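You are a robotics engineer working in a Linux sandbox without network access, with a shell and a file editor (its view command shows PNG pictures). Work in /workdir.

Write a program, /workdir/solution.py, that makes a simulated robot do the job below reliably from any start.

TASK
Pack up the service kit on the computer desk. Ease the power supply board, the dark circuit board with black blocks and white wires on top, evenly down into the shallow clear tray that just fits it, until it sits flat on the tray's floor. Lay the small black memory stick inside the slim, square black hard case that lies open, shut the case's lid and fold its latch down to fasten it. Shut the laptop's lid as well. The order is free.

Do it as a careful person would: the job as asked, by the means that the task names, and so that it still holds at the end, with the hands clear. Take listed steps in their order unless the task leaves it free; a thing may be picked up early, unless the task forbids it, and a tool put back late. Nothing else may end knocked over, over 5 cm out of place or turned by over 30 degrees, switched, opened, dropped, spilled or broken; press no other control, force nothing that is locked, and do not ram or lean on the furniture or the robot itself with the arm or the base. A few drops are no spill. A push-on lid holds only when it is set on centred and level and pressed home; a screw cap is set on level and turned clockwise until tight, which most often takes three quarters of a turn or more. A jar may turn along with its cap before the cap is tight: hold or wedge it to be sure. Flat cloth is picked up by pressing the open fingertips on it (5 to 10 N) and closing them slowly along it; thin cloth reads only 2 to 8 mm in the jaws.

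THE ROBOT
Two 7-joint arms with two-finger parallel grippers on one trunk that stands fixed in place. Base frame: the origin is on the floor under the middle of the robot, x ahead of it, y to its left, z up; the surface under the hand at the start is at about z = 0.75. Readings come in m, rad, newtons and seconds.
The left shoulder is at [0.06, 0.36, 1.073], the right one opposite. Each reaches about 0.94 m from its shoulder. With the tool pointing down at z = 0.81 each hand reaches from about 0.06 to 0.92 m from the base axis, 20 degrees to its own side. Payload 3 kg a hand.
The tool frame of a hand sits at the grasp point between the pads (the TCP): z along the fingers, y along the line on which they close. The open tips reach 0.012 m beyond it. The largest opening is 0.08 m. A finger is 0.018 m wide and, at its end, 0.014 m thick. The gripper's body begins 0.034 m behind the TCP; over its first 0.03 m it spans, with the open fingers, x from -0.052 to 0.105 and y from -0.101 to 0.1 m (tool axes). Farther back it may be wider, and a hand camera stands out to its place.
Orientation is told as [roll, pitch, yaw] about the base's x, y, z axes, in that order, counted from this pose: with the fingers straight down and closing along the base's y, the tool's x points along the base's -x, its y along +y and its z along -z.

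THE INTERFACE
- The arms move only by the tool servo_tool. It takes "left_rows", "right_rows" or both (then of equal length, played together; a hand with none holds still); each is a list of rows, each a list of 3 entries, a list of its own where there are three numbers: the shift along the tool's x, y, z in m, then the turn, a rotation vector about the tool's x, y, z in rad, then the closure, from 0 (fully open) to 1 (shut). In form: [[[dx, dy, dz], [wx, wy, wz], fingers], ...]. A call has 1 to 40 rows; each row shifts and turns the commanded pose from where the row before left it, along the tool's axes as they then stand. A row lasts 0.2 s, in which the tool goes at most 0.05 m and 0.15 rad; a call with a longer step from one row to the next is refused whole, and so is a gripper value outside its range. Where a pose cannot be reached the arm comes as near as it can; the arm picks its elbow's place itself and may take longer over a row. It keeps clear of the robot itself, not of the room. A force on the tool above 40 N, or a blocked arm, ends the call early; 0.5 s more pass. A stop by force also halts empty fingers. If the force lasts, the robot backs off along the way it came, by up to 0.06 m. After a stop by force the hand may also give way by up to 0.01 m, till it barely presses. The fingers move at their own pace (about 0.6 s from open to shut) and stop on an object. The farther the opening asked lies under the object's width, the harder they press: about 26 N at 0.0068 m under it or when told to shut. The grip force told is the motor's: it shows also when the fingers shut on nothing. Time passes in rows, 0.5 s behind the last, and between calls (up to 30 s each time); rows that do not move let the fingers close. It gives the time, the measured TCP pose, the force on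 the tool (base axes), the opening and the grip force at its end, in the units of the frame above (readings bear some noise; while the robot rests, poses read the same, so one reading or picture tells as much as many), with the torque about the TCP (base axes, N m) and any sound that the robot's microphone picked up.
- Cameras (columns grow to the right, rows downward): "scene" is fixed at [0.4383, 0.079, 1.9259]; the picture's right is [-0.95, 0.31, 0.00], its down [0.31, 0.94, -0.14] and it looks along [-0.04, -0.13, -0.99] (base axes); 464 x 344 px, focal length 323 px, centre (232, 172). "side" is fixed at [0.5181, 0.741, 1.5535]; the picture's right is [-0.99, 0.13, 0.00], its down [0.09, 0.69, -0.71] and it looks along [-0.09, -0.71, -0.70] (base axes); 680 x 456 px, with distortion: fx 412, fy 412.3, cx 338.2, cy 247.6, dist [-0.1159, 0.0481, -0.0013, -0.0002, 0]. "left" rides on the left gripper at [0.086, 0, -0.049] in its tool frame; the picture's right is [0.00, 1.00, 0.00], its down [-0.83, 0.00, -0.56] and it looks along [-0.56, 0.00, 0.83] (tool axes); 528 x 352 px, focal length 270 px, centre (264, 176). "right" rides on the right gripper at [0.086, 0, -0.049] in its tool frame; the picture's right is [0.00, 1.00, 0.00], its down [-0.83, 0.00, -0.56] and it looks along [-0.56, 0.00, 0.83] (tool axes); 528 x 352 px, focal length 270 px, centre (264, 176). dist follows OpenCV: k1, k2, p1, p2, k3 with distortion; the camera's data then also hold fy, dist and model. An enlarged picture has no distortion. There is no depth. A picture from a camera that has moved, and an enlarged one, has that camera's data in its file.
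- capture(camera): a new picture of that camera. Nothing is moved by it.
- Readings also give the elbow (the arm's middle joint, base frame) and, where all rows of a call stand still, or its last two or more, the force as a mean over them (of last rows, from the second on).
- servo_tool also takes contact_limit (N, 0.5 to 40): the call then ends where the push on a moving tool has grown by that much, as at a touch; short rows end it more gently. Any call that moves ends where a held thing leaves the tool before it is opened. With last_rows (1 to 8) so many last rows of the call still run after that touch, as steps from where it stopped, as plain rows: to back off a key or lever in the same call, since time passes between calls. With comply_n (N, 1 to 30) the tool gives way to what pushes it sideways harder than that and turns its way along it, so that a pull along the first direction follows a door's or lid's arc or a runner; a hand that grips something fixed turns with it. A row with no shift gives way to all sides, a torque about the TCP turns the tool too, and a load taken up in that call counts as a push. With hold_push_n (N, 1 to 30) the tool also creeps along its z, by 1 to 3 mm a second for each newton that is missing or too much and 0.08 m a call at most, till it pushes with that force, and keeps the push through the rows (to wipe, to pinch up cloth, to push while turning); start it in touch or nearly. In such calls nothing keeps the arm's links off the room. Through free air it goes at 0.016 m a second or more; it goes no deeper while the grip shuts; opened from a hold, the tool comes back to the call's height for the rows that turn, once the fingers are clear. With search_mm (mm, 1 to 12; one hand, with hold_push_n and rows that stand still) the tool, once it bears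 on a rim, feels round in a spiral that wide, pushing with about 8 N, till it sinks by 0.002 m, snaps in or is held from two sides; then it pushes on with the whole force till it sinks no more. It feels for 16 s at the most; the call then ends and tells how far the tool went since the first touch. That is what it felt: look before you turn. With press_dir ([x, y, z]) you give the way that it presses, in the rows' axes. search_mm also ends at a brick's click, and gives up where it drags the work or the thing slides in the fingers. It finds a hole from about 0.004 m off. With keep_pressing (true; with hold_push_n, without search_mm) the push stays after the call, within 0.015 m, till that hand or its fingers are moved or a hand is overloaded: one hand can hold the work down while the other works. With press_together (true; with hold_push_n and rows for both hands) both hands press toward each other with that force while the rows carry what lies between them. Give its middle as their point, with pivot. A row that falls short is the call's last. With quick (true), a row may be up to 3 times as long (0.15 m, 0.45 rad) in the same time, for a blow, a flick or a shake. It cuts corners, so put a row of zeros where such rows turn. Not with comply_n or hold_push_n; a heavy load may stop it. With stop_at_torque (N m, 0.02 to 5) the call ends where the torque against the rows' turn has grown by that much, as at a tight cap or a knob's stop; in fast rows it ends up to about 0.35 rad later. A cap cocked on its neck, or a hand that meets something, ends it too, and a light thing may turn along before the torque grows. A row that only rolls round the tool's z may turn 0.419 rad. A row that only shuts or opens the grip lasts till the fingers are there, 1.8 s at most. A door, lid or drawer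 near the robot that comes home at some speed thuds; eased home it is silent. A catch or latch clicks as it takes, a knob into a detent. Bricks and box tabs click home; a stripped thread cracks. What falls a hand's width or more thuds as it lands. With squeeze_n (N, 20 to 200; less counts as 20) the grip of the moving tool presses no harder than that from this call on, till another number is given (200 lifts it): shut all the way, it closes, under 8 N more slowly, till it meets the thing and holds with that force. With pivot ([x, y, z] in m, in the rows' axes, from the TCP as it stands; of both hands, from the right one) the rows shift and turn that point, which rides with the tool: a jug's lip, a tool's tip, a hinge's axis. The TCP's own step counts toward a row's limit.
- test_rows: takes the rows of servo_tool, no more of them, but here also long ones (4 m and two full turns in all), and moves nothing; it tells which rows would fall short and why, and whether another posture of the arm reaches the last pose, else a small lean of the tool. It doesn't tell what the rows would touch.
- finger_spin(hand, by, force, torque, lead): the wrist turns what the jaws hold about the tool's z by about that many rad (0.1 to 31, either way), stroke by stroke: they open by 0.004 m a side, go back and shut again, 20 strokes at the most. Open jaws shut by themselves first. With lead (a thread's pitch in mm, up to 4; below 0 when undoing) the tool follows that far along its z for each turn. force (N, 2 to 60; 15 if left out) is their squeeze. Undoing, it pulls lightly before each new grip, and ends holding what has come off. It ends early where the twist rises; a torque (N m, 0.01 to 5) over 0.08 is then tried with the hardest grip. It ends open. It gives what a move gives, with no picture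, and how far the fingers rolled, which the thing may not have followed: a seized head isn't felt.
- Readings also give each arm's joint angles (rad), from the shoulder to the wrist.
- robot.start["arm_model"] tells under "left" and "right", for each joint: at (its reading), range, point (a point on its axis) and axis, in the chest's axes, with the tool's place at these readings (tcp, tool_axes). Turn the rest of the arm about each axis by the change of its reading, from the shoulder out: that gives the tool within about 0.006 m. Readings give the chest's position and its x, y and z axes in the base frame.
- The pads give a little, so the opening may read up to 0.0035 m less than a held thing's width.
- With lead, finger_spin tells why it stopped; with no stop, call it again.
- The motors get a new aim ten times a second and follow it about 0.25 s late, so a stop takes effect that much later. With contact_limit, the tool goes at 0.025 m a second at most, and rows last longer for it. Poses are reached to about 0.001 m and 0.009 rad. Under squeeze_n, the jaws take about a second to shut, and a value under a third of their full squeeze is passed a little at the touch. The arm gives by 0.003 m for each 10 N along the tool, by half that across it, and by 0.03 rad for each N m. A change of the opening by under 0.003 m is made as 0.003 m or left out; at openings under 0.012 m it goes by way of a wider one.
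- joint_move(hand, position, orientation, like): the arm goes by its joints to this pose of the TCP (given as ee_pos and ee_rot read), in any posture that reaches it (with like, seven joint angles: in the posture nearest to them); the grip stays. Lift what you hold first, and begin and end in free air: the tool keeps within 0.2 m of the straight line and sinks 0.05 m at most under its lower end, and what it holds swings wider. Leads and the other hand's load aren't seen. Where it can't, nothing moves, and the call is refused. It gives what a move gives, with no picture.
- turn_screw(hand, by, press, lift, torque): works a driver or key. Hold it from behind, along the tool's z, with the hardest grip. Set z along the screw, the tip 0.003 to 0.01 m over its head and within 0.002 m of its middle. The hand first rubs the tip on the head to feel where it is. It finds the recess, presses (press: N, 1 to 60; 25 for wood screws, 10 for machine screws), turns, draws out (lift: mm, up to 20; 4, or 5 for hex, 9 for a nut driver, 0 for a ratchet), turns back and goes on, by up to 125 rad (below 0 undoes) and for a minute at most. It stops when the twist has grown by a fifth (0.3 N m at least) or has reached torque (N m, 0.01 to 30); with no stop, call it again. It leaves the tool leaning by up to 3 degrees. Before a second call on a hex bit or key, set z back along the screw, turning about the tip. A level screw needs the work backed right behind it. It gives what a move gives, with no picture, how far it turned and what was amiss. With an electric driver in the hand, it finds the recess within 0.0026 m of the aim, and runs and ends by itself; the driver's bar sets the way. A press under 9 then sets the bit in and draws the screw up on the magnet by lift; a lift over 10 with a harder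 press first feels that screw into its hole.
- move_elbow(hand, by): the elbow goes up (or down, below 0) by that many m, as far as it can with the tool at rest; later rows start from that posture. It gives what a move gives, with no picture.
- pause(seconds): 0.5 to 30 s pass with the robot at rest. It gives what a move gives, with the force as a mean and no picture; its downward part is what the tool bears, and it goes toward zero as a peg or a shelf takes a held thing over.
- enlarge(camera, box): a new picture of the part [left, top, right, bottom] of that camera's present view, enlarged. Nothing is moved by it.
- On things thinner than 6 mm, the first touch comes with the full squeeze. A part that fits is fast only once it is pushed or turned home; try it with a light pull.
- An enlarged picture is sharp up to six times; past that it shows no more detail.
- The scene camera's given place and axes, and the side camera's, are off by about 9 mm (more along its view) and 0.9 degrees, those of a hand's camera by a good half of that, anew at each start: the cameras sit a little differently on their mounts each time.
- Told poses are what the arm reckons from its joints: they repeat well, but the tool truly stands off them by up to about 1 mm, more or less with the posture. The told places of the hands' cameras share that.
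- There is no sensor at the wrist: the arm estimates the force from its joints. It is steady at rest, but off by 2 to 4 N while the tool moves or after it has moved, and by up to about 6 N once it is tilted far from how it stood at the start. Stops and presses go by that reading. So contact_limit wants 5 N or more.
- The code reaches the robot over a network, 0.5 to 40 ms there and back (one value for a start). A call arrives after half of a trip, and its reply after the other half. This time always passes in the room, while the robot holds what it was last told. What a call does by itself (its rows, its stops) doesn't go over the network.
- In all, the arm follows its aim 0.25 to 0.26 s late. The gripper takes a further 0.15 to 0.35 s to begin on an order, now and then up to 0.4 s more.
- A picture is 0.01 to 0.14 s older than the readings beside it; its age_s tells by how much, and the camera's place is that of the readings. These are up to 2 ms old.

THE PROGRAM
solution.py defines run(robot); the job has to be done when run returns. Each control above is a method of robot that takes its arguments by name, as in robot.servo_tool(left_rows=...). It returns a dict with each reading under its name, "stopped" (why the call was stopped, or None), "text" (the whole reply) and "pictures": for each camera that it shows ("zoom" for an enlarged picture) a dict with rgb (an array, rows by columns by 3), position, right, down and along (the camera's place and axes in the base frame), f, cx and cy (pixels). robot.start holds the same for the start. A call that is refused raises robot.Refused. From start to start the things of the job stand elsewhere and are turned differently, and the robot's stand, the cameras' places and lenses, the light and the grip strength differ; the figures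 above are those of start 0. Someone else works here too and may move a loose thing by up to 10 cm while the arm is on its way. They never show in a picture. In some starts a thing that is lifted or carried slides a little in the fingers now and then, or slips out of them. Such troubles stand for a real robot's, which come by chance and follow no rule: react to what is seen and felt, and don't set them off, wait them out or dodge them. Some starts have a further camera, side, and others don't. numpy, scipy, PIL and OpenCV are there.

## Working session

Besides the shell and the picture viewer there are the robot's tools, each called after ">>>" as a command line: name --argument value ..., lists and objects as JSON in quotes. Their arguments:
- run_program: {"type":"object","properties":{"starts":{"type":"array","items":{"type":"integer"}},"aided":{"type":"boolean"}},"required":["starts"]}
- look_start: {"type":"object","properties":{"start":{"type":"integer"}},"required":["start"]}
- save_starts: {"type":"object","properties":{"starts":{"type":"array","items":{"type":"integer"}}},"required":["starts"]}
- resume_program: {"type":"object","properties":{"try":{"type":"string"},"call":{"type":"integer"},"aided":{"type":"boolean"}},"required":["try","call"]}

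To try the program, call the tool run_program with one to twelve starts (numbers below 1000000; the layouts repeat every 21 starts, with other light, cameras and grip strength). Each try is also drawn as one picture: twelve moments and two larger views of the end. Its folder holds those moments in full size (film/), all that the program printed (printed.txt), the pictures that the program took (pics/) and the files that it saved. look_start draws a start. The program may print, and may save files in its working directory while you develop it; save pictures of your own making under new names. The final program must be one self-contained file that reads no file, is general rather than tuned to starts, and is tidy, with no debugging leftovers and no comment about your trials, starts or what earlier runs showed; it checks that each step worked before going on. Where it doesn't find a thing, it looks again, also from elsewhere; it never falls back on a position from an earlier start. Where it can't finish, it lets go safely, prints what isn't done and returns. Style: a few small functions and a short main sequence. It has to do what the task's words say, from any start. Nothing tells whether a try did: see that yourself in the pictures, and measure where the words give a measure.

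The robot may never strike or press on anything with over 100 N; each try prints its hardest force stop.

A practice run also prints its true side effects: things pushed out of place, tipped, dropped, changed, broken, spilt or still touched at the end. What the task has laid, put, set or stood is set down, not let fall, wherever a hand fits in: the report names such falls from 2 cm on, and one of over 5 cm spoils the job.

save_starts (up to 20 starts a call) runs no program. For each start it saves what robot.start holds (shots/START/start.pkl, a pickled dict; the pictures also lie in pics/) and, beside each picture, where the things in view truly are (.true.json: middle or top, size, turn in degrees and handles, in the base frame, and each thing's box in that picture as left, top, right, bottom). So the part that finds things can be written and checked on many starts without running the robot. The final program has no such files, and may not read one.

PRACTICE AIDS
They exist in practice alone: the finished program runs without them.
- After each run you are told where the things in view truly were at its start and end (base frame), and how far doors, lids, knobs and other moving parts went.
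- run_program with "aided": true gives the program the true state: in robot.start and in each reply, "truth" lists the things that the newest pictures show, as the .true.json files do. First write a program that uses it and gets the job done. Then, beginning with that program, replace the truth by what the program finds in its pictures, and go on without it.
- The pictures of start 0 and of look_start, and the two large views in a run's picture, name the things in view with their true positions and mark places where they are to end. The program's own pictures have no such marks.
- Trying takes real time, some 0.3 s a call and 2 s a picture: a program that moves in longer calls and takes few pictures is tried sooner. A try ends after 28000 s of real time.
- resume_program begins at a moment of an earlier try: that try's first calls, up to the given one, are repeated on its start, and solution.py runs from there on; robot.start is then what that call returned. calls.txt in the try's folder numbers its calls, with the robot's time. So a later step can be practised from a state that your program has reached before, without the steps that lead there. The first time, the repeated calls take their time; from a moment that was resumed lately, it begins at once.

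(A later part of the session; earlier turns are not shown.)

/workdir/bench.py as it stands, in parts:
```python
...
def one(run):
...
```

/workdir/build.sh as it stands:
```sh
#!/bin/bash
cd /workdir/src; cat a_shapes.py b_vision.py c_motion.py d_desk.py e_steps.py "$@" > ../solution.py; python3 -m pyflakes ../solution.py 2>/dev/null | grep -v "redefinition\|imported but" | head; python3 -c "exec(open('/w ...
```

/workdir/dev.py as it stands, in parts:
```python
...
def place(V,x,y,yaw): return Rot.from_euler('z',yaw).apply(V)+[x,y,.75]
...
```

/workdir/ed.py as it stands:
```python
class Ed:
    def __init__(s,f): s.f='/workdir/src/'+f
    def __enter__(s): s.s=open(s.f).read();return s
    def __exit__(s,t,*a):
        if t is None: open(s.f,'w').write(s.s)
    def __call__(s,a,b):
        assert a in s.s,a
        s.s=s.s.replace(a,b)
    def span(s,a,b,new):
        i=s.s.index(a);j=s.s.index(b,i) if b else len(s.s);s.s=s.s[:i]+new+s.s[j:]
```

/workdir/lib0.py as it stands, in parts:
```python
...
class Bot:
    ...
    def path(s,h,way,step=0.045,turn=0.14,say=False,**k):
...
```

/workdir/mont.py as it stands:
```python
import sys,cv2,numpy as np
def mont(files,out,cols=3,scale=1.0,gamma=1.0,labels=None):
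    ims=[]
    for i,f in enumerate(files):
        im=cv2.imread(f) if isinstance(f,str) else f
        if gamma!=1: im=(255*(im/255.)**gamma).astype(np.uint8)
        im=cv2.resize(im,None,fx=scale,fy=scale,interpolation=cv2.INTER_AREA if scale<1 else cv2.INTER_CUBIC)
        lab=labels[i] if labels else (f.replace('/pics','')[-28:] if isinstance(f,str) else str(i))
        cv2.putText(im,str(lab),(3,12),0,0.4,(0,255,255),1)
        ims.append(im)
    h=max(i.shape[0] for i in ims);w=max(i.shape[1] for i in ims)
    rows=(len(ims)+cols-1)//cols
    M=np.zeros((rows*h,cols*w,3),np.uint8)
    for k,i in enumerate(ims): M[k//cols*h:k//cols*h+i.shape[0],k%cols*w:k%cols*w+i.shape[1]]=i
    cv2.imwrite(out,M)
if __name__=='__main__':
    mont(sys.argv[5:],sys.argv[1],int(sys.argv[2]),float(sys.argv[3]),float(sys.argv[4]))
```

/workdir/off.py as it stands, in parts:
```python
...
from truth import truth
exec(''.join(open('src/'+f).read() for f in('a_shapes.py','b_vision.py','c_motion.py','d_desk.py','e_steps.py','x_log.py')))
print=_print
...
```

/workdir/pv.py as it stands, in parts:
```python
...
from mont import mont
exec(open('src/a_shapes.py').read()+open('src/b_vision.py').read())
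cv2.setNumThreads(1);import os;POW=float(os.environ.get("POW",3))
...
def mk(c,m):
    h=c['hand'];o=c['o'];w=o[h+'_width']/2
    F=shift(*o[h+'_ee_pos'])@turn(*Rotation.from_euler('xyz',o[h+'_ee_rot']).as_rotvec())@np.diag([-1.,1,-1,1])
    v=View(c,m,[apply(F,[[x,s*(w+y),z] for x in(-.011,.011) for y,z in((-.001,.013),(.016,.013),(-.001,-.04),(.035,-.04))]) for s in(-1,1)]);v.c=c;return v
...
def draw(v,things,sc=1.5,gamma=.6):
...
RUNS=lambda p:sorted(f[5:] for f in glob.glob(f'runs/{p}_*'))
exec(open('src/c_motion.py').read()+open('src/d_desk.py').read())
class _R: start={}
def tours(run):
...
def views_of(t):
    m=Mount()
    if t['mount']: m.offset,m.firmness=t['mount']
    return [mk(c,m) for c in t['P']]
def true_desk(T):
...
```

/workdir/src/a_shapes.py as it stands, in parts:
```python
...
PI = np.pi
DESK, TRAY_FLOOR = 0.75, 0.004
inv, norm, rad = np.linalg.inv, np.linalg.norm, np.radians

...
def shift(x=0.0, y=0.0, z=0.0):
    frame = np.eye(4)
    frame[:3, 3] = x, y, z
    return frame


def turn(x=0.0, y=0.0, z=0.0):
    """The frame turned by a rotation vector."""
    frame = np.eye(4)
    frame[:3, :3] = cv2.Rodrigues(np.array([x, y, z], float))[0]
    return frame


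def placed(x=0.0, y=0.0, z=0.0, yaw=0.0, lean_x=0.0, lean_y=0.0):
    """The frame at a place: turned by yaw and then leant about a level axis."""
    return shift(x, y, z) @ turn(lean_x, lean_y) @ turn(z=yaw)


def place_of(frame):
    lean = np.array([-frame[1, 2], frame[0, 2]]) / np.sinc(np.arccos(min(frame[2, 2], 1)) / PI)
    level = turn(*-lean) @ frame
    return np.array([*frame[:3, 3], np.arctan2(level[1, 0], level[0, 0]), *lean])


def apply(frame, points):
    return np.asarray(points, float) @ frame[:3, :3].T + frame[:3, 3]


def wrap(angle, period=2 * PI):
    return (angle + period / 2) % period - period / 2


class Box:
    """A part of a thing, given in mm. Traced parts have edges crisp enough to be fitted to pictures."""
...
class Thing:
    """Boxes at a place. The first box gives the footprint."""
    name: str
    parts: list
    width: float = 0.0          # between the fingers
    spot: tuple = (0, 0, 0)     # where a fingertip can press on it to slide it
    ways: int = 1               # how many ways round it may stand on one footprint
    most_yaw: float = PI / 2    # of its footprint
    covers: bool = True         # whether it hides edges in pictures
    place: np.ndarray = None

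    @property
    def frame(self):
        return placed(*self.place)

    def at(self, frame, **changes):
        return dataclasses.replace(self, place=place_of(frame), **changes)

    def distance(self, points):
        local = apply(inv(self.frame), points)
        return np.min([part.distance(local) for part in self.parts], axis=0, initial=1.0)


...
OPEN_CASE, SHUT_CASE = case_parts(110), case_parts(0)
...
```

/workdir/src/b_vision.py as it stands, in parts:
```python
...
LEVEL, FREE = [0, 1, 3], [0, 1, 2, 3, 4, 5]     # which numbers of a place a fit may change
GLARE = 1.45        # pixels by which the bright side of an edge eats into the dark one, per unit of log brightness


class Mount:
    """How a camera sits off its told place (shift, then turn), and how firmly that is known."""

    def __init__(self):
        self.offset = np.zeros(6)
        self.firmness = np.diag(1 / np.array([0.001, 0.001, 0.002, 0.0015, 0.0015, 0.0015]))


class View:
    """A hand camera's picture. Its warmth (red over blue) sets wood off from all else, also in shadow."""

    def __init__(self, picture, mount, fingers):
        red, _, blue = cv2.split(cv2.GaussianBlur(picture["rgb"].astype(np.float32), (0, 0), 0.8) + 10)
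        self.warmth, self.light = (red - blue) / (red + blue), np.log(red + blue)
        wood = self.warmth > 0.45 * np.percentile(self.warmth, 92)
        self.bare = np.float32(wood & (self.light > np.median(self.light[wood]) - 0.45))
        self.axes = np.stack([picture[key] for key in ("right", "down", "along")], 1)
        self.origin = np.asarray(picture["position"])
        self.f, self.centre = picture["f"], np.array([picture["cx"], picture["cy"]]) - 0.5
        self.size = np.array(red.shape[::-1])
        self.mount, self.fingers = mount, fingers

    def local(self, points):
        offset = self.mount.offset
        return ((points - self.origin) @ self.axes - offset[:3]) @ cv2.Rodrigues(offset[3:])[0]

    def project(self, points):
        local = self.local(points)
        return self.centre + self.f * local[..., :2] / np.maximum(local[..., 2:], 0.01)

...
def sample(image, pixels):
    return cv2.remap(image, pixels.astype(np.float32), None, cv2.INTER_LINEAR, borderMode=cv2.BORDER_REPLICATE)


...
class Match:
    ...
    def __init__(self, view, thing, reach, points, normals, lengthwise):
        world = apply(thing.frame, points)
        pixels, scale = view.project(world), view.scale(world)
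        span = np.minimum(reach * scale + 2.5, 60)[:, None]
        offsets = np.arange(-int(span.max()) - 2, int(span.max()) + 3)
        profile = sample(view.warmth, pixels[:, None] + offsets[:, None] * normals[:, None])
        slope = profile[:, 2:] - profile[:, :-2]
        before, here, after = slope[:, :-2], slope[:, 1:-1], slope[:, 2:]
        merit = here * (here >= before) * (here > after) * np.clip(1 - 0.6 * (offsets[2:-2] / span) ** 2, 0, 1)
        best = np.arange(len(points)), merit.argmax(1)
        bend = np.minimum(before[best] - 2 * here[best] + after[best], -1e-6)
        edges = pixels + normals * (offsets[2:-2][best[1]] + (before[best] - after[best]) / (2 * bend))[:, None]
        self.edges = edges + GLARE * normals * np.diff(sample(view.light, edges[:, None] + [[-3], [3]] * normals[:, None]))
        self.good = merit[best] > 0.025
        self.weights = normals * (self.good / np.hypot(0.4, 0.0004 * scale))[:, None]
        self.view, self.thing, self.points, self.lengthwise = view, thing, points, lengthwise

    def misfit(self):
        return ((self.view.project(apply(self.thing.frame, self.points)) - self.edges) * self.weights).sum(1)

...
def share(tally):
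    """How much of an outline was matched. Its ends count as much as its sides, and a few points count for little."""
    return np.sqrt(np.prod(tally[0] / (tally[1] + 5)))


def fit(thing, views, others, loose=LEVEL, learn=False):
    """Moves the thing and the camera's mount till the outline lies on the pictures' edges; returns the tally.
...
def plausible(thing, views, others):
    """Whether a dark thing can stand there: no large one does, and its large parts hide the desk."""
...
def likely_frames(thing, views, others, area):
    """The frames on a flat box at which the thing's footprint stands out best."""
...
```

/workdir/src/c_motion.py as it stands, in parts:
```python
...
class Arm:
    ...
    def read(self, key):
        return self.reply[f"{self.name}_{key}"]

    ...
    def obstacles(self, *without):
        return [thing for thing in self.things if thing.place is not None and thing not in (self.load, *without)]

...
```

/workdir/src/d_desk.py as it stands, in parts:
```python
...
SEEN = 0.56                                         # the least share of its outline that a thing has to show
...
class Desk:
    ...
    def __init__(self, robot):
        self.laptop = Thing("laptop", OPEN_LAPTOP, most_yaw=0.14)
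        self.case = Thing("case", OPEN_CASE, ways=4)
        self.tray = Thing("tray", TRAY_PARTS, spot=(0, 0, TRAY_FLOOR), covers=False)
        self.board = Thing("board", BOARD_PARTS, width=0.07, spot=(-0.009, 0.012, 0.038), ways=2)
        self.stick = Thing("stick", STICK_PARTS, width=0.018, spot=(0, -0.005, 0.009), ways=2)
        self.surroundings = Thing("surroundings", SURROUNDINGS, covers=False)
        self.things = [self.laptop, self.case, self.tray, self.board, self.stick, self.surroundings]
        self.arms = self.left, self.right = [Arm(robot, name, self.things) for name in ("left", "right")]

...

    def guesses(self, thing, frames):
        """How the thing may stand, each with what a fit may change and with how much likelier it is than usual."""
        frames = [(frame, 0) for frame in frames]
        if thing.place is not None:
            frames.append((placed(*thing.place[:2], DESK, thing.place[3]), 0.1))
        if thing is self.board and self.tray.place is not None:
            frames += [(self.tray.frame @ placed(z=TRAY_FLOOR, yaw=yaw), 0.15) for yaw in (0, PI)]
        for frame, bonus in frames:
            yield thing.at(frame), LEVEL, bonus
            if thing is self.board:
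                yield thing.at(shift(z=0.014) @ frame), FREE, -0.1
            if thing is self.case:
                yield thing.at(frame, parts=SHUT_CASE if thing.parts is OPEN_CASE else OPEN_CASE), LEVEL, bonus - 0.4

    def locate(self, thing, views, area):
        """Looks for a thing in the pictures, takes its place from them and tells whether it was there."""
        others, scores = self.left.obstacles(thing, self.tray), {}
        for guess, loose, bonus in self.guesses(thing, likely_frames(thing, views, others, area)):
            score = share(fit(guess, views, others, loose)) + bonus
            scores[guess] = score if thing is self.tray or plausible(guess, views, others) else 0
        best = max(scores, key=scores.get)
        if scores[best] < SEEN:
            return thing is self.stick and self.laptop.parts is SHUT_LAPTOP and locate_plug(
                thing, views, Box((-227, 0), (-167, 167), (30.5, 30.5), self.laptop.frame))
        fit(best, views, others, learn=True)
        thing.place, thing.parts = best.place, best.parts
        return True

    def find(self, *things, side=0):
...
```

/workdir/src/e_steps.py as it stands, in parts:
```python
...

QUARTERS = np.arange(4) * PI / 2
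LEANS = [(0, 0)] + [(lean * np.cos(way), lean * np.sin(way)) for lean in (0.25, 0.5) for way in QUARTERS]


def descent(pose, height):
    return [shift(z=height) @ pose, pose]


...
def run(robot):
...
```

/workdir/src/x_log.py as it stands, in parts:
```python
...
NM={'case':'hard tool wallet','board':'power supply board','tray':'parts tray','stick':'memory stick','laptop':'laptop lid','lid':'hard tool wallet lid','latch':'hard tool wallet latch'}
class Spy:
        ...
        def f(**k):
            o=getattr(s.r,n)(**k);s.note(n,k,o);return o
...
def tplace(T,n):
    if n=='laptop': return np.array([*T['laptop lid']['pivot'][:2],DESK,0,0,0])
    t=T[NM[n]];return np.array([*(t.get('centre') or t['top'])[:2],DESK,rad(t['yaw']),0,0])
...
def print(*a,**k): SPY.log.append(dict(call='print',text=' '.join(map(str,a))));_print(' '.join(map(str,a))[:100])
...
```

```bash
cd /workdir && cat > one.py <<'E'
# one.py 015_start123:2:case ...  draws the best wrong guess (or the truth) in two views
src=open('bench.py').read();exec(src[:src.index('def one')])
ims=[]
for a in sys.argv[1:]:
    run,k,n,*vs=a.split(':');t=tours(run)[int(k)];V=views_of(t);T=t['P'][-1]['T'];d=true_desk(T);th=getattr(d,n);true=th.place.copy();th.place=None;SC={}
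    ok=d.locate(th,V,Box((-300,200),(-700,310),(0,0),d.laptop.frame))
    G=sorted(SC,key=SC.get)[::-1];print(a,ok,T[NM[n]].get('tilt'),[(round(float(SC[g]),2),round(norm((g.place-true)[:2])*1e3),round(np.degrees(wrap(g.place[3]-true[3]))),g.parts is SHUT_CASE) for g in G[:4]])
    G=[g for g in G if norm((g.place-true)[:2])>.012 or abs(wrap(g.place[3]-true[3]))>.2]+[th.at(placed(*true))]
    ims+=[draw(V[int(i)],[G[0]]+[x for x in d.things[:5] if x is not th and x.place is not None and x.covers],1) for i in (vs or[0,2])]
mont(ims,'v/a.png',2,.85)
E
python3 one.py 015_start123:2:case 014_start19:9:case 015_start117:3:stick 015_start117:11:board
```

```text
015_start123:2:case True 0 [(0.75, 3, -180, False), (0.73, 3, -180, False), (0.69, 2, 0, False), (0.68, 2, 0, False)]
014_start19:9:case True 0 [(0.95, 1, 0, True), (0.95, 1, 0, True), (0.85, 7, 179, True), (0.85, 7, 179, True)]
015_start117:3:stick True 0 [(0.67, 313, 168, False), (0.49, 310, -100, False), (0.47, 310, -13, False), (0.47, 311, 79, False)]
015_start117:11:board False 11 []
```

View /workdir/v/a.png

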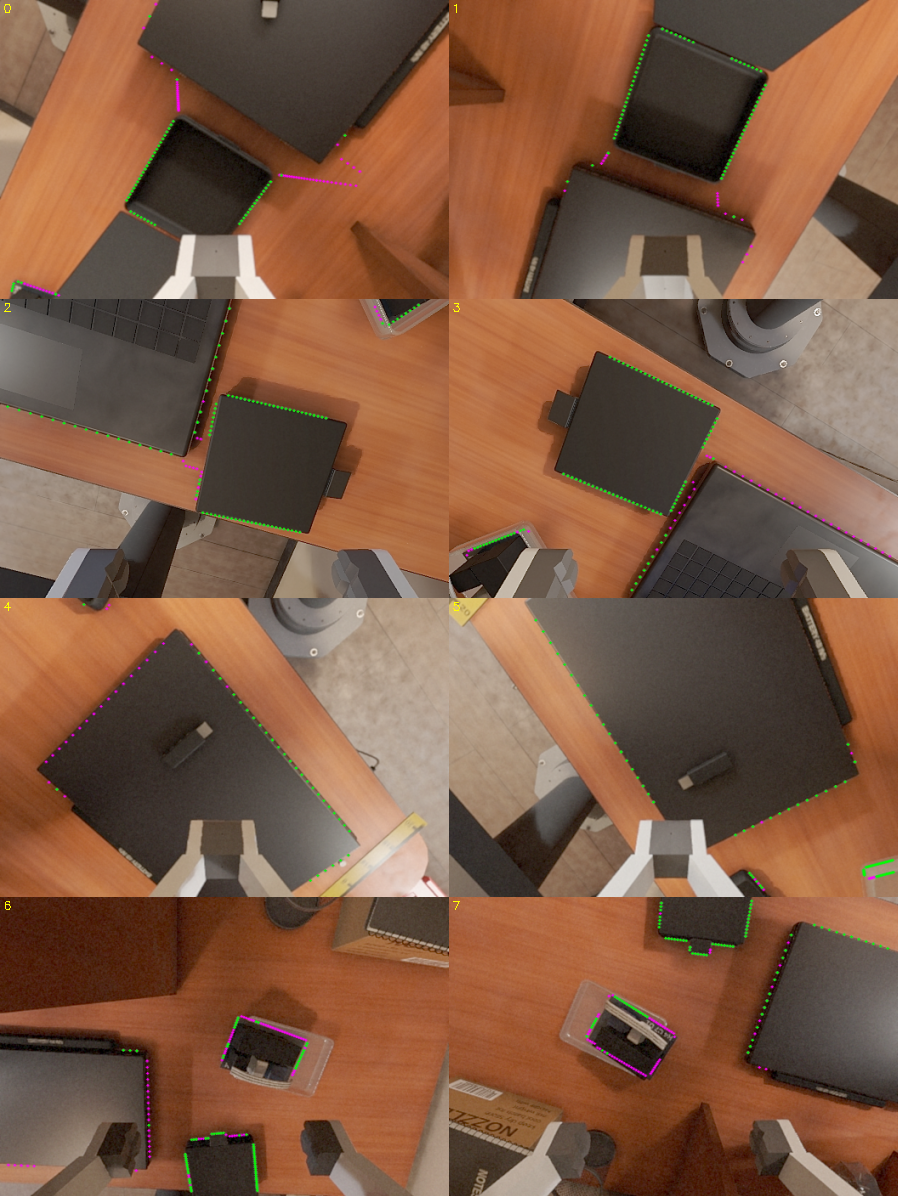

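```bash
cd /workdir && cat > t12.py <<'E'
exec(open('pv.py').read())
t=tours('015_start123')[2];V=views_of(t);d=true_desk(t['P'][-1]['T']);oth=[d.laptop,d.board]
for y in (PI,0):
    g=d.case.at(d.case.frame@turn(z=y));print(fit(g,V,oth).tolist(),fit(g,V,oth).tolist())
fit(g,V,oth,learn=True);mont([draw(v,[g],1) for v in V],'v/a.png',2,.85)
TT=tours('015_start117');ref=[f for f in TT[11]['fits'] if f['name']=='board'][0]['place'];print(ref)
for k,t in enumerate(TT):
    T=t['P'][-1]['T']
    if not T.get(NM['board'],{}).get('tilt'): continue
    V=views_of(t);d=true_desk(T);oth=[d.laptop,d.case,d.surroundings];b=d.board
    g=b.at(placed(*ref));print(k,'ref %.2f'%share(fit(g,V,oth,FREE)),end=' | ')
    for F in likely_frames(b,V,oth,Box((-300,200),(-700,310),(0,0),d.laptop.frame)):
        e=place_of(F)-ref
        if norm(e[:2])<.04 and abs(wrap(e[3]))<.6:
            a=b.at(F);r=[share(fit(a,V,oth))];a.place[2]+=.01;r+=[share(fit(a,V,oth,FREE)) for _ in range(2)];a=b.at(shift(z=.014)@F);r+=[share(fit(a,V,oth,FREE)) for _ in range(2)]
            print((e[:2]*1e3).round(),np.round(r,2),plausible(a,V,oth),end=' ')
    print()
E
python3 t12.py
```

```text
[[173.0, 52.0], [251.0, 59.0]] [[173.0, 52.0], [251.0, 59.0]]
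[[297.0, 47.0], [303.0, 92.0]] [[296.0, 48.0], [303.0, 92.0]]
[ 0.71978767 -0.22212025  0.75       -1.79234306 -0.          0.        ]
9 ref 0.58 | [-1.  2.] [0.45 0.58 0.57 0.58 0.57] True 
10 ref 0.55 | [-11.   2.] [0.47 0.8  0.8  0.8  0.81] True 
11 ref 0.60 | [-1. -3.] [0.46 0.58 0.59 0.59 0.59] True 
12 ref 0.54 | [-11.  12.] [0.45 0.82 0.81 0.82 0.81] True 
13 ref 0.60 | [-1. -3.] [0.41 0.6  0.59 0.6  0.59] True 
14 ref 0.58 | [-11.   2.] [0.42 0.81 0.81 0.82 0.82] True 
15 ref 0.58 | [-6.  2.] [0.42 0.8  0.8  0.8  0.8 ] True 
16 ref 0.81 | [ -6. -13.] [0.28 0.81 0.81 0.81 0.81] True 
17 ref 0.83 | [-11.  -8.] [0.34 0.84 0.85 0.84 0.84] True 
```

View /workdir/v/a.png

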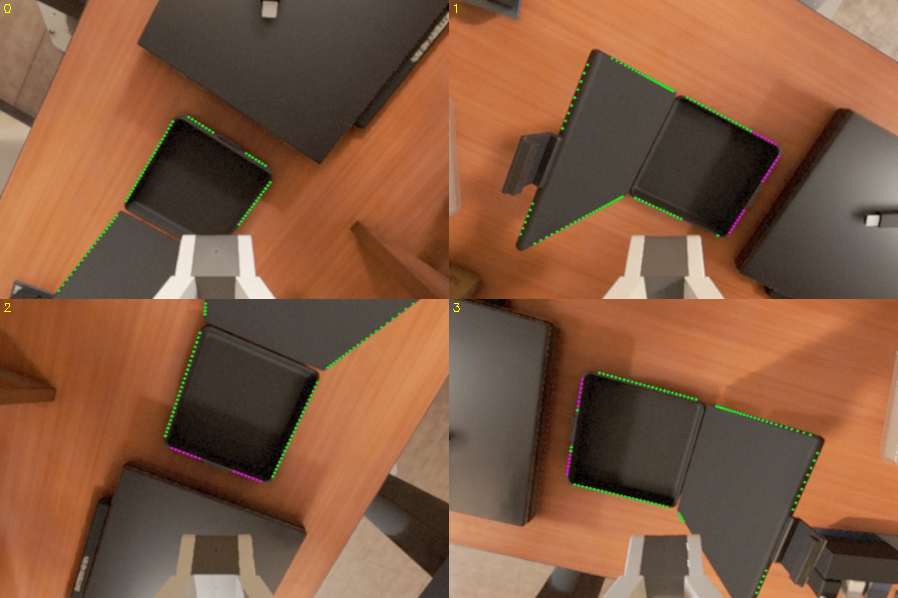

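```bash
cd /workdir && cat > /tmp/e.py <<'E'
import sys;sys.path.insert(0,'/workdir')
from ed import Ed
with Ed('a_shapes.py') as e:
    e("inv, norm, rad =","""QUARTERS = np.arange(4) * PI / 2
LEANS = [(0, 0)] + [(lean * np.cos(way), lean * np.sin(way)) for lean in (0.25, 0.5) for way in QUARTERS]
inv, norm, rad =""")
with Ed('e_steps.py') as e:
    e.span("QUARTERS = np","def descent","")
with Ed('b_vision.py') as e:
    e.span("GLARE = 1.45","class View",'''

class Mount:
    """How a camera errs, and how firmly that is known: its shift and turn off the told place, and its glare,
    the pixels by which the bright side of an edge eats into the dark one per unit of log brightness."""

    def __init__(self):
        self.errors = np.array([0, 0, 0, 0, 0, 0, 1.45])
        self.firmness = np.diag(1 / np.array([0.001, 0.001, 0.002, 0.0015, 0.0015, 0.0015, 0.15]))


''')
    e('''        offset = self.mount.offset
        return ((points - self.origin) @ self.axes - offset[:3]) @ cv2.Rodrigues(offset[3:])[0]''','''        errors = self.mount.errors
        return ((points - self.origin) @ self.axes - errors[:3]) @ cv2.Rodrigues(errors[3:6])[0]''')
    e("mount.offset","mount.errors")
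    e("        edges = pixels + normals","        self.edges = pixels + normals")
    e("self.edges = edges + GLARE * normals *","self.contrasts = normals *")
    e("        return ((self.view.project(apply(self.thing.frame, self.points)) - self.edges) * self.weights).sum(1)",
      "        edges = self.edges + self.view.mount.errors[6] * self.contrasts\n        return ((self.view.project(apply(self.thing.frame, self.points)) - edges) * self.weights).sum(1)")
    e("np.float32(wood & (self.light > np.median(self.light[wood]) - 0.45))","np.float32(self.light > np.median(self.light[wood]) - 0.45 * wood)")
with Ed('d_desk.py') as e:
    e.span("    def guesses(","        if scores[best] < SEEN",'''    def guesses(self, thing, frames):
        """How the thing may stand, each with how much likelier that is than usual."""
        guesses = {thing.at(frame): 0 for frame in frames}
        if thing.place is not None:
            guesses[thing.at(placed(*thing.place[:2], DESK, thing.place[3]))] = 0.1
        if thing is self.board and self.tray.place is not None:
            guesses.update({thing.at(self.tray.frame @ placed(z=TRAY_FLOOR, yaw=yaw)): 0.15 for yaw in (0, PI)})
        if thing is self.case:
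            changed = SHUT_CASE if thing.parts is OPEN_CASE else OPEN_CASE
            guesses.update({guess.at(guess.frame, parts=changed): bonus - 0.4 for guess, bonus in guesses.items()})
        return guesses

    def locate(self, thing, views, area):
        """Looks for a thing in the pictures, takes its place from them and tells whether it was there."""
        def merit(guess, bonus, loose):
            tally = fit(guess, views, others, loose)
            score = (share(tally) + bonus) * (thing in (self.tray, self.laptop) or plausible(guess, views, others))
            return score > SEEN, score * tally[0].sum()

        others = self.left.obstacles(thing, self.tray)
        guesses = self.guesses(thing, likely_frames(thing, views, others, area))
        merits = {guess: merit(guess, bonus, LEVEL) for guess, bonus in guesses.items()}
        if thing is self.board:
            leaning = [guess.at(guess.frame @ placed(0, 0, 0.015, 0, *lean))
                       for guess in sorted(merits, key=merits.get)[-3:] for lean in LEANS[:5]]
            merits.update({guess: merit(guess, -0.15, FREE) for guess in leaning})
        best = max(merits, key=merits.get)
''')
    e("if scores[best] < SEEN:","if not merits[best][0]:")
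with Ed('x_log.py') as e: e("mount.offset","mount.errors")
E
python3 /tmp/e.py
cat > bench.py <<'E'
# replays locate on the logged tours in order (mount learnt on the way), without the last known place
exec(open('pv.py').read())
_fit=fit;SC={}
def fit(t,v,o,loose=LEVEL,learn=False):
    r=_fit(t,v,o,loose,learn);t.s=share(r)
    global SC
    if learn: SC=sys._getframe(1).f_locals['merits']
    return r
def one(run):
    out=[];M={'left':Mount(),'right':Mount()};global SC
    for k,t in enumerate(tours(run)[:int(sys.argv[2])]):
        V=[mk(c,M[c['hand']]) for c in t['P']]
        for f in [f for f in t['fits'] if f['learn']]:
            T=f['T'];d=true_desk(T);th=getattr(d,f['name']);true=th.place.copy();parts=th.parts;SC={}
            name=th.name+'S'*(th.parts is SHUT_CASE)+'In'*bool(th.name in('board','tray') and d.board.place is not None and d.board.place[2]>DESK+.002)
            for x in d.things:
                if x is th or x.name not in f['others'] and (x is not d.tray or k<2): x.place=None
            t0=time.time();ok=d.locate(th,V,Box((-300,200),(-700,310),(0,0),placed(*tplace(T,'laptop'))));t0=time.time()-t0
            if not ok: out.append((name,run[9:]+f'/{k}',9,0,0,'missed',t0,0));continue
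            def wrong(g): e=g.place-true;return norm(e[:2])>.012 or (th.name!='stick' and abs(wrap(e[3],PI if th.name=='tray' else 2*PI))>.2) or g.parts is not parts
            if not SC: out.append((name,run[9:]+f'/{k}',9,0,0,'plug'+'wrong'*int(wrong(th)),t0,0));continue
            b=max(SC,key=SC.get)
            out.append((name,run[9:]+f'/{k}',b.s,max([s[0]*s[1]/SC[b][1] for g,s in SC.items() if wrong(g)]+[0]),norm((th.place-true)[:2])*1e3,'wrong' if wrong(th) else 'lean %.0f %.2f'%((th.place[2]-true[2])*1e3,norm(th.place[4:])) if norm(th.place[4:])>1e-4 else '',t0,
               max([g.s*s[0] for g,s in SC.items() if norm((g.place-true)[:2])>.05]+[0])))
    print(run[9:],*[m.errors[6].round(2) for m in M.values()],end='; ',flush=True)
    return out
R=sum(Pool(2).map(one,sum((RUNS(a) for a in sys.argv[1].split(',')),[]),1),[]);print()
for n in sorted({r[0] for r in R}):
    Q=[r for r in R if r[0]==n];a=min(Q,key=lambda r:r[2]);b=max(Q,key=lambda r:r[3]);c=max(Q,key=lambda r:r[7])
    print(f'{n:8}{len(Q):3} share min {a[2]:.2f}({a[1]}) med {np.median([r[2] for r in Q]):.2f} rival {b[3]:.2f}({b[1]}) far {c[7]:.2f}({c[1]}) err {np.mean([r[4] for r in Q]):.2f} max {max(r[4] for r in Q):.1f} {np.mean([r[6] for r in Q]):.1f}s',[(r[1],r[5]) for r in Q if r[5]])
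E
time python3 bench.py 014,015 14
```

```text
multiprocessing.pool.RemoteTraceback: 
"""
Traceback (most recent call last):
  File "/workdir/bench.py", line 18, in one
    t0=time.time();ok=d.locate(th,V,Box((-300,200),(-700,310),(0,0),placed(*tplace(T,'laptop'))));t0=time.time()-t0
                      ~~~~~~~~^^^^^^^^^^^^^^^^^^^^^^^^^^^^^^^^^^^^^^^^^^^^^^^^^^^^^^^^^^^^^^^^^^^
  File "<string>", line 287, in locate
  File "<string>", line 281, in merit
  File "/workdir/bench.py", line 5, in fit
    r=_fit(t,v,o,loose,learn);t.s=share(r)
  File "<string>", line 283, in fit
  File "<string>", line 248, in __init__
NameError: name 'edges' is not defined. Did you mean: 'self.edges'?
"""

The above exception was the direct cause of the following exception:

Traceback (most recent call last):
  File "/workdir/bench.py", line 27, in <module>
    R=sum(Pool(2).map(one,sum((RUNS(a) for a in sys.argv[1].split(',')),[]),1),[]);print()
          ~~~~~~~~~~~^^^^^^^^^^^^^^^^^^^^^^^^^^^^^^^^^^^^^^^^^^^^^^^^^^^^^^^^^
NameError: name 'edges' is not defined

real	0m8.067s
user	0m13.997s
sys	0m0.881s
```

```bash
cd /workdir && sed -i 's/sample(view.light, edges\[:, None\]/sample(view.light, self.edges[:, None]/' src/b_vision.py && time python3 bench.py 014,015 14 2>&1 | tail -12
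```

```text
17 1.69 1.51; 19 1.96 0.75; 2 1.96 1.07; 34 1.44 1.68; 39 1.85 1.06; 4 1.96 1.08; 5 1.52 1.1; 52 1.45 0.89; 7 1.71 1.41; 6 2.05 0.97; 8 1.92 1.16; 9 2.15 1.12; 108 2.34 1.69; 116 2.58 1.25; 117 2.1 1.3; 123 2.41 1.64; 
board    33 share min 0.84(117/1) med 0.92 rival 0.74(116/1) far 0.00(17/1) err 1.37 max 3.2 4.1s []
boardIn  18 share min 0.64(17/9) med 0.85 rival 0.70(52/9) far 0.00(17/9) err 1.43 max 3.1 4.6s [('116/7', 'lean 0 0.01'), ('117/11', 'missed'), ('123/7', 'lean 1 0.02')]
case     55 share min 0.74(39/2) med 0.88 rival 0.93(19/3) far 0.00(17/1) err 1.62 max 3.6 6.2s []
caseS    13 share min 0.87(123/9) med 0.92 rival 0.75(34/11) far 0.00(17/10) err 1.65 max 2.5 6.2s []
laptop   16 share min 0.84(123/0) med 0.93 rival 0.00(17/0) far 0.00(17/0) err 1.52 max 3.2 0.7s [('39/0', 'missed')]
stick    40 share min 0.76(7/4) med 0.94 rival 0.66(7/4) far 0.57(8/0) err 1.18 max 2.5 2.7s [('117/3', 'plug')]
tray     33 share min 0.77(52/1) med 0.89 rival 0.00(17/1) far 0.00(17/1) err 1.37 max 3.8 1.1s []
trayIn   19 share min 0.77(116/6) med 0.90 rival 0.36(117/12) far 0.00(17/9) err 1.44 max 3.0 1.1s []
real	7m18.057s
user	13m37.830s
sys	0m2.787s
```

```bash
cd /workdir && sed -i "s/    if t\['mount'\]: m.offset,m.firmness=t\['mount'\]/    if t['mount'] and len(t['mount'][0])==7: m.errors,m.firmness=t['mount']/" pv.py && cat > t12.py <<'E'
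src=open('bench.py').read();exec(src[:src.index('def one')])
TT=tours('015_start117')
for k in (10,9,11,13):
    t=TT[k];T=t['P'][-1]['T'];V=views_of(t);d=true_desk(T);oth=[d.laptop,d.case,d.surroundings];b=d.board;b.place=None
    ok=d.locate(b,V,Box((-300,200),(-700,310),(0,0),d.laptop.frame))
    if k==10: ref=b.place
    g=b.at(placed(*ref));r=fit(g,V,oth,FREE);print(k,len(V),ok,r.tolist(),g.s,(g.place-ref).round(3))
mont([draw(v,[g],2)[150:550,300:800] for v in V],'v/a.png',2,.85)
E
python3 t12.py
```

```text
10 4 True [[94.0, 127.0], [106.0, 162.0]] 0.8025018870630882 [-0.     0.    -0.    -0.002 -0.003  0.002]
9 4 True [[40.0, 105.0], [100.0, 167.0]] 0.4822428221704121 [ 0.006 -0.003 -0.011  0.071 -0.131  0.073]
11 4 True [[60.0, 89.0], [123.0, 165.0]] 0.495383095961808 [ 0.006  0.    -0.001  0.024  0.034 -0.04 ]
13 4 True [[26.0, 93.0], [120.0, 162.0]] 0.34034149810057146 [ 0.003  0.002 -0.002  0.046  0.075  0.097]
```

View /workdir/v/a.png

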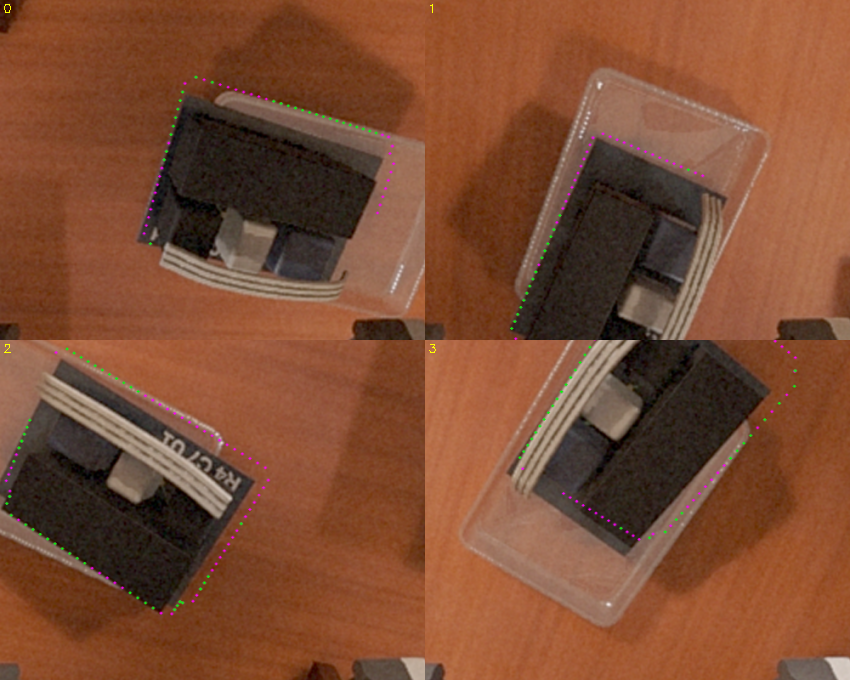

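```bash
cd /workdir && cat > /tmp/e.py <<'E'
import sys;sys.path.insert(0,'/workdir')
from ed import Ed
with Ed('a_shapes.py') as e:
    e("    covers: bool = True ","    black: bool = False         # whether all of its outline is\n    covers: bool = True ")
with Ed('b_vision.py') as e:
    e.span("        wood = self.warmth >","        self.axes =",'''        wood = self.warmth > 0.45 * np.percentile(self.warmth, 92)
        brightness = (red + blue) / np.median((red + blue)[wood])
        self.bare = np.float32(brightness > np.where(wood, 0.64, 1))
        self.tone = np.maximum(self.warmth, np.median(self.warmth[wood]) * np.minimum(0.75 * brightness, 1))
''')
    e("profile = sample(view.warmth, pixels","profile = sample(view.tone if thing.black else view.warmth, pixels")
with Ed('d_desk.py') as e:
    e("OPEN_CASE, ways=4)","OPEN_CASE, ways=4, black=True)");e("0.038), ways=2)","0.038), ways=2, black=True)")
E
python3 /tmp/e.py; python3 t12.py;  time python3 bench.py 014,015 14 2>&1 | tail -12
```

```text
10 4 True [[64.0, 144.0], [106.0, 162.0]] 0.7051012881204685 [-0.001 -0.     0.007  0.015  0.166  0.011]
9 4 True [[93.0, 96.0], [109.0, 164.0]] 0.6807400666229539 [-0.001 -0.     0.001  0.021  0.176 -0.043]
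11 4 True [[107.0, 151.0], [124.0, 165.0]] 0.858343349699613 [-0.001 -0.     0.013  0.017  0.195 -0.032]
13 4 True [[52.0, 83.0], [118.0, 162.0]] 0.4583845030763285 [ 0.006  0.    -0.002  0.042  0.193  0.112]
17 1.69 1.46; 19 1.96 0.63; 2 1.96 1.02; 34 1.44 1.63; 39 1.85 0.96; 4 1.96 0.97; 5 1.52 0.93; 52 1.45 0.83; 7 1.71 1.33; 6 2.05 0.82; 8 1.92 1.09; 9 2.15 0.99; 108 2.34 1.67; 116 2.58 1.19; 117 2.1 0.65; 123 2.41 1.58; 
board    33 share min 0.80(6/1) med 0.90 rival 0.91(6/1) far 0.00(17/1) err 1.56 max 3.9 4.3s []
boardIn  18 share min 0.53(34/10) med 0.64 rival 1.00(117/11) far 0.00(17/9) err 1.86 max 4.5 4.7s [('19/8', 'lean 2 0.04'), ('116/7', 'lean 2 0.01'), ('117/11', 'wrong'), ('123/7', 'lean 1 0.02')]
case     55 share min 0.67(5/1) med 0.88 rival 0.92(19/3) far 0.00(17/1) err 1.68 max 3.6 6.3s []
caseS    13 share min 0.86(7/9) med 0.92 rival 0.78(7/9) far 0.00(17/10) err 1.74 max 2.4 6.0s []
laptop   16 share min 0.84(123/0) med 0.93 rival 0.00(17/0) far 0.00(17/0) err 1.52 max 3.2 0.7s [('39/0', 'missed')]
stick    40 share min 0.76(7/4) med 0.94 rival 0.66(7/4) far 0.57(8/0) err 1.18 max 2.5 2.8s [('117/3', 'plug')]
tray     33 share min 0.76(4/1) med 0.89 rival 0.00(17/1) far 0.00(17/1) err 1.42 max 4.0 1.1s []
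trayIn   19 share min 0.77(116/6) med 0.90 rival 0.36(117/12) far 0.00(17/9) err 1.44 max 3.0 1.1s []
real	7m22.806s
user	13m49.827s
sys	0m3.086s
```

```bash
cd /workdir && sed -i 's|        self.tone = .*|        self.tone = self.warmth - CC / np.maximum(brightness, 0.3)|' src/b_vision.py && cat > t16.py <<'E'
src=open('bench.py').read();exec(src[:src.index('def one')])
TT=tours('015_start117');IN=[t for r in RUNS('014') for t in tours(r)[:14] if any(f['name']=='board' and tplace(f['T'],'board')[2]>DESK+.002 for f in t['fits'])]
for CC in (0,.05,.1,.2):
  out=[]
  for k in (10,9,11,13):
    t=TT[k];T=t['P'][-1]['T'];V=views_of(t);d=true_desk(T);oth=[d.laptop,d.case,d.surroundings];b=d.board;b.place=None;V[0].mount.errors[6]=1.25
    ok=d.locate(b,V,Box((-300,200),(-700,310),(0,0),d.laptop.frame));s=max(SC,key=SC.get).s
    if k==10 and CC==0: ref=b.place
    out.append((round(float(s),2),round(1e3*norm(apply(b.frame,b.parts[0].corners)-apply(placed(*ref),b.parts[0].corners),axis=1).max())) if ok else None)
  S=[]
  for t in IN:
    V=views_of(t);d=true_desk(t['P'][-1]['T']);V[0].mount.errors[6]=1.2;S.append(round(100*share(fit(d.board,V,[d.case,d.laptop]))))
  print(CC,out,S)
E
python3 t16.py
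```

```text
0 [(0.81, 0), (0.48, 49), (0.34, 189), (0.4, 186)] [75, 85, 58, 64, 60, 89, 87, 90, 76, 71, 87, 83, 92, 85]
0.05 [(0.92, 1), (0.37, 192), (0.65, 158), None] [41, 95, 65, 90, 85, 96, 96, 96, 88, 90, 94, 93, 95, 93]
0.1 [(0.95, 2), (0.95, 3), (0.95, 2), (0.96, 3)] [39, 96, 91, 95, 95, 96, 96, 96, 95, 93, 96, 95, 96, 96]
0.2 [(0.96, 2), (0.96, 4), (0.97, 3), (0.96, 3)] [81, 96, 94, 96, 96, 96, 95, 96, 95, 96, 96, 95, 96, 96]
```

```bash
cd /workdir && sed -i 's|self.warmth - CC / np|self.warmth - 0.2 / np|; s|view.tone if thing.black else view.warmth|view.tone|' src/b_vision.py && time python3 bench.py 014,015 14 2>&1 | tail -12
```

```text
17 0.49 0.78; 19 0.88 0.14; 2 0.9 0.49; 34 0.54 0.92; 39 0.78 0.45; 4 1.02 0.5; 5 0.61 0.44; 52 0.66 0.17; 7 0.85 0.67; 6 1.13 0.41; 9 1.35 0.52; 8 0.99 0.47; 108 1.29 0.84; 116 1.57 0.69; 117 1.15 0.4; 123 1.54 0.84; 
board    33 share min 0.84(9/6) med 0.96 rival 0.71(6/1) far 0.00(17/1) err 1.31 max 2.8 4.1s []
boardIn  18 share min 0.84(17/9) med 0.96 rival 0.56(34/10) far 0.00(17/9) err 1.51 max 3.4 4.4s [('116/7', 'lean 0 0.01'), ('117/11', 'lean 13 0.21'), ('123/7', 'missed')]
case     55 share min 0.84(116/1) med 0.95 rival 0.93(19/3) far 0.00(17/1) err 1.57 max 3.5 6.2s []
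caseS    13 share min 0.89(7/9) med 0.94 rival 0.80(123/9) far 0.00(17/10) err 1.70 max 2.8 6.1s []
laptop   16 share min 0.72(39/0) med 0.95 rival 1.00(39/0) far 0.76(34/0) err 7.57 max 96.6 0.7s [('17/0', 'missed'), ('39/0', 'wrong'), ('116/0', 'missed')]
stick    40 share min 0.65(7/4) med 0.94 rival 0.55(5/7) far 0.61(7/3) err 1.13 max 2.8 2.8s [('117/3', 'plug')]
tray     33 share min 0.66(2/5) med 0.90 rival 0.00(17/1) far 0.00(17/1) err 1.40 max 3.8 1.1s []
trayIn   19 share min 0.22(2/7) med 0.93 rival 0.54(116/6) far 0.00(17/9) err 1.70 max 6.8 1.1s []
real	7m12.914s
user	13m30.306s
sys	0m2.708s
```

```bash
cd /workdir && cat > /tmp/e.py <<'E'
import sys;sys.path.insert(0,'/workdir')
from ed import Ed
with Ed('b_vision.py') as e:
    e("profile = sample(view.tone, pixels","image, glare = (view.tone, 0.45) if thing.black else (view.warmth, 1)\n        profile = sample(image, pixels")
    e("self.contrasts = normals *","self.contrasts = glare * normals *")
    e("also in shadow.\"\"\"","also in shadow;\n    its tone sets black things off from pale ones as well.\"\"\"")
with Ed('d_desk.py') as e:
    e("guess.at(guess.frame @ placed(0, 0, 0.015, 0, *lean))","guess.at(guess.frame @ placed(0, 0, 0.024 - 0.04 * norm(lean), 0, *lean))")
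    e("[-3:] for lean","[-4:] for lean")
    e("def locate(self, thing, views, area):","def locate(self, thing, views, area, least=SEEN):")
    e("score > SEEN, score","score > least, score")
    e("SEEN = 0.56 ","SEEN = 0.62 ")
    e("near = [(things[-1].place, distance) for distance in (0.28, 0.4) if things[-1].place is not None]",
      "last = things[-1].place\n        near = [] if last is None else [(last, 0.28, SEEN + 0.1), (last, 0.4, SEEN)]")
    e("SIDES[half]), distance) for distance","SIDES[half]), distance, SEEN)\n                for distance")
    e("for point, distance in near + wide","for point, distance, least in near + wide")
    e("self.locate(thing, views, area))]","self.locate(thing, views, area, least))]")
E
python3 /tmp/e.py; time python3 bench.py 014,015 14 2>&1 | tail -9
```

```text
17 1.69 1.49; 19 1.96 0.29; 2 1.96 0.91; 34 1.44 1.8; 39 1.85 0.83; 4 1.96 1.0; 5 1.52 0.86; 52 1.45 0.59; 7 1.71 1.26; 6 2.05 0.8; 8 1.92 0.96; 9 2.15 0.95; 108 2.34 1.65; 116 2.58 1.38; 117 2.1 0.81; 123 2.41 1.66; 
board    33 share min 0.82(9/6) med 0.96 rival 0.71(6/1) far 0.00(17/1) err 1.30 max 2.8 4.8s []
boardIn  18 share min 0.84(17/9) med 0.96 rival 0.56(34/10) far 0.00(17/9) err 1.61 max 3.4 4.9s [('116/7', 'lean 1 0.01'), ('117/11', 'lean 13 0.21'), ('123/7', 'lean 2 0.02')]
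case     55 share min 0.84(116/1) med 0.95 rival 0.93(19/3) far 0.00(17/1) err 1.58 max 3.6 6.0s []
caseS    13 share min 0.86(123/9) med 0.94 rival 0.83(123/9) far 0.00(17/10) err 1.73 max 2.9 5.9s []
laptop   16 share min 0.84(123/0) med 0.93 rival 0.00(17/0) far 0.00(17/0) err 1.52 max 3.2 0.7s [('39/0', 'missed')]
stick    40 share min 0.76(7/4) med 0.94 rival 0.00(17/0) far 0.00(17/0) err 1.18 max 2.5 2.7s [('117/3', 'plug')]
tray     33 share min 0.74(7/1) med 0.89 rival 0.00(17/1) far 0.00(17/1) err 1.43 max 3.7 1.0s []
trayIn   19 share min 0.78(123/6) med 0.91 rival 0.11(19/8) far 0.63(19/8) err 1.45 max 3.0 1.0s []
real	7m20.620s
user	13m42.509s
sys	0m2.801s
```

```bash
cd /workdir
./build.sh x_log.py; cp -r src src_016
```

```text
963 ../solution.py
```

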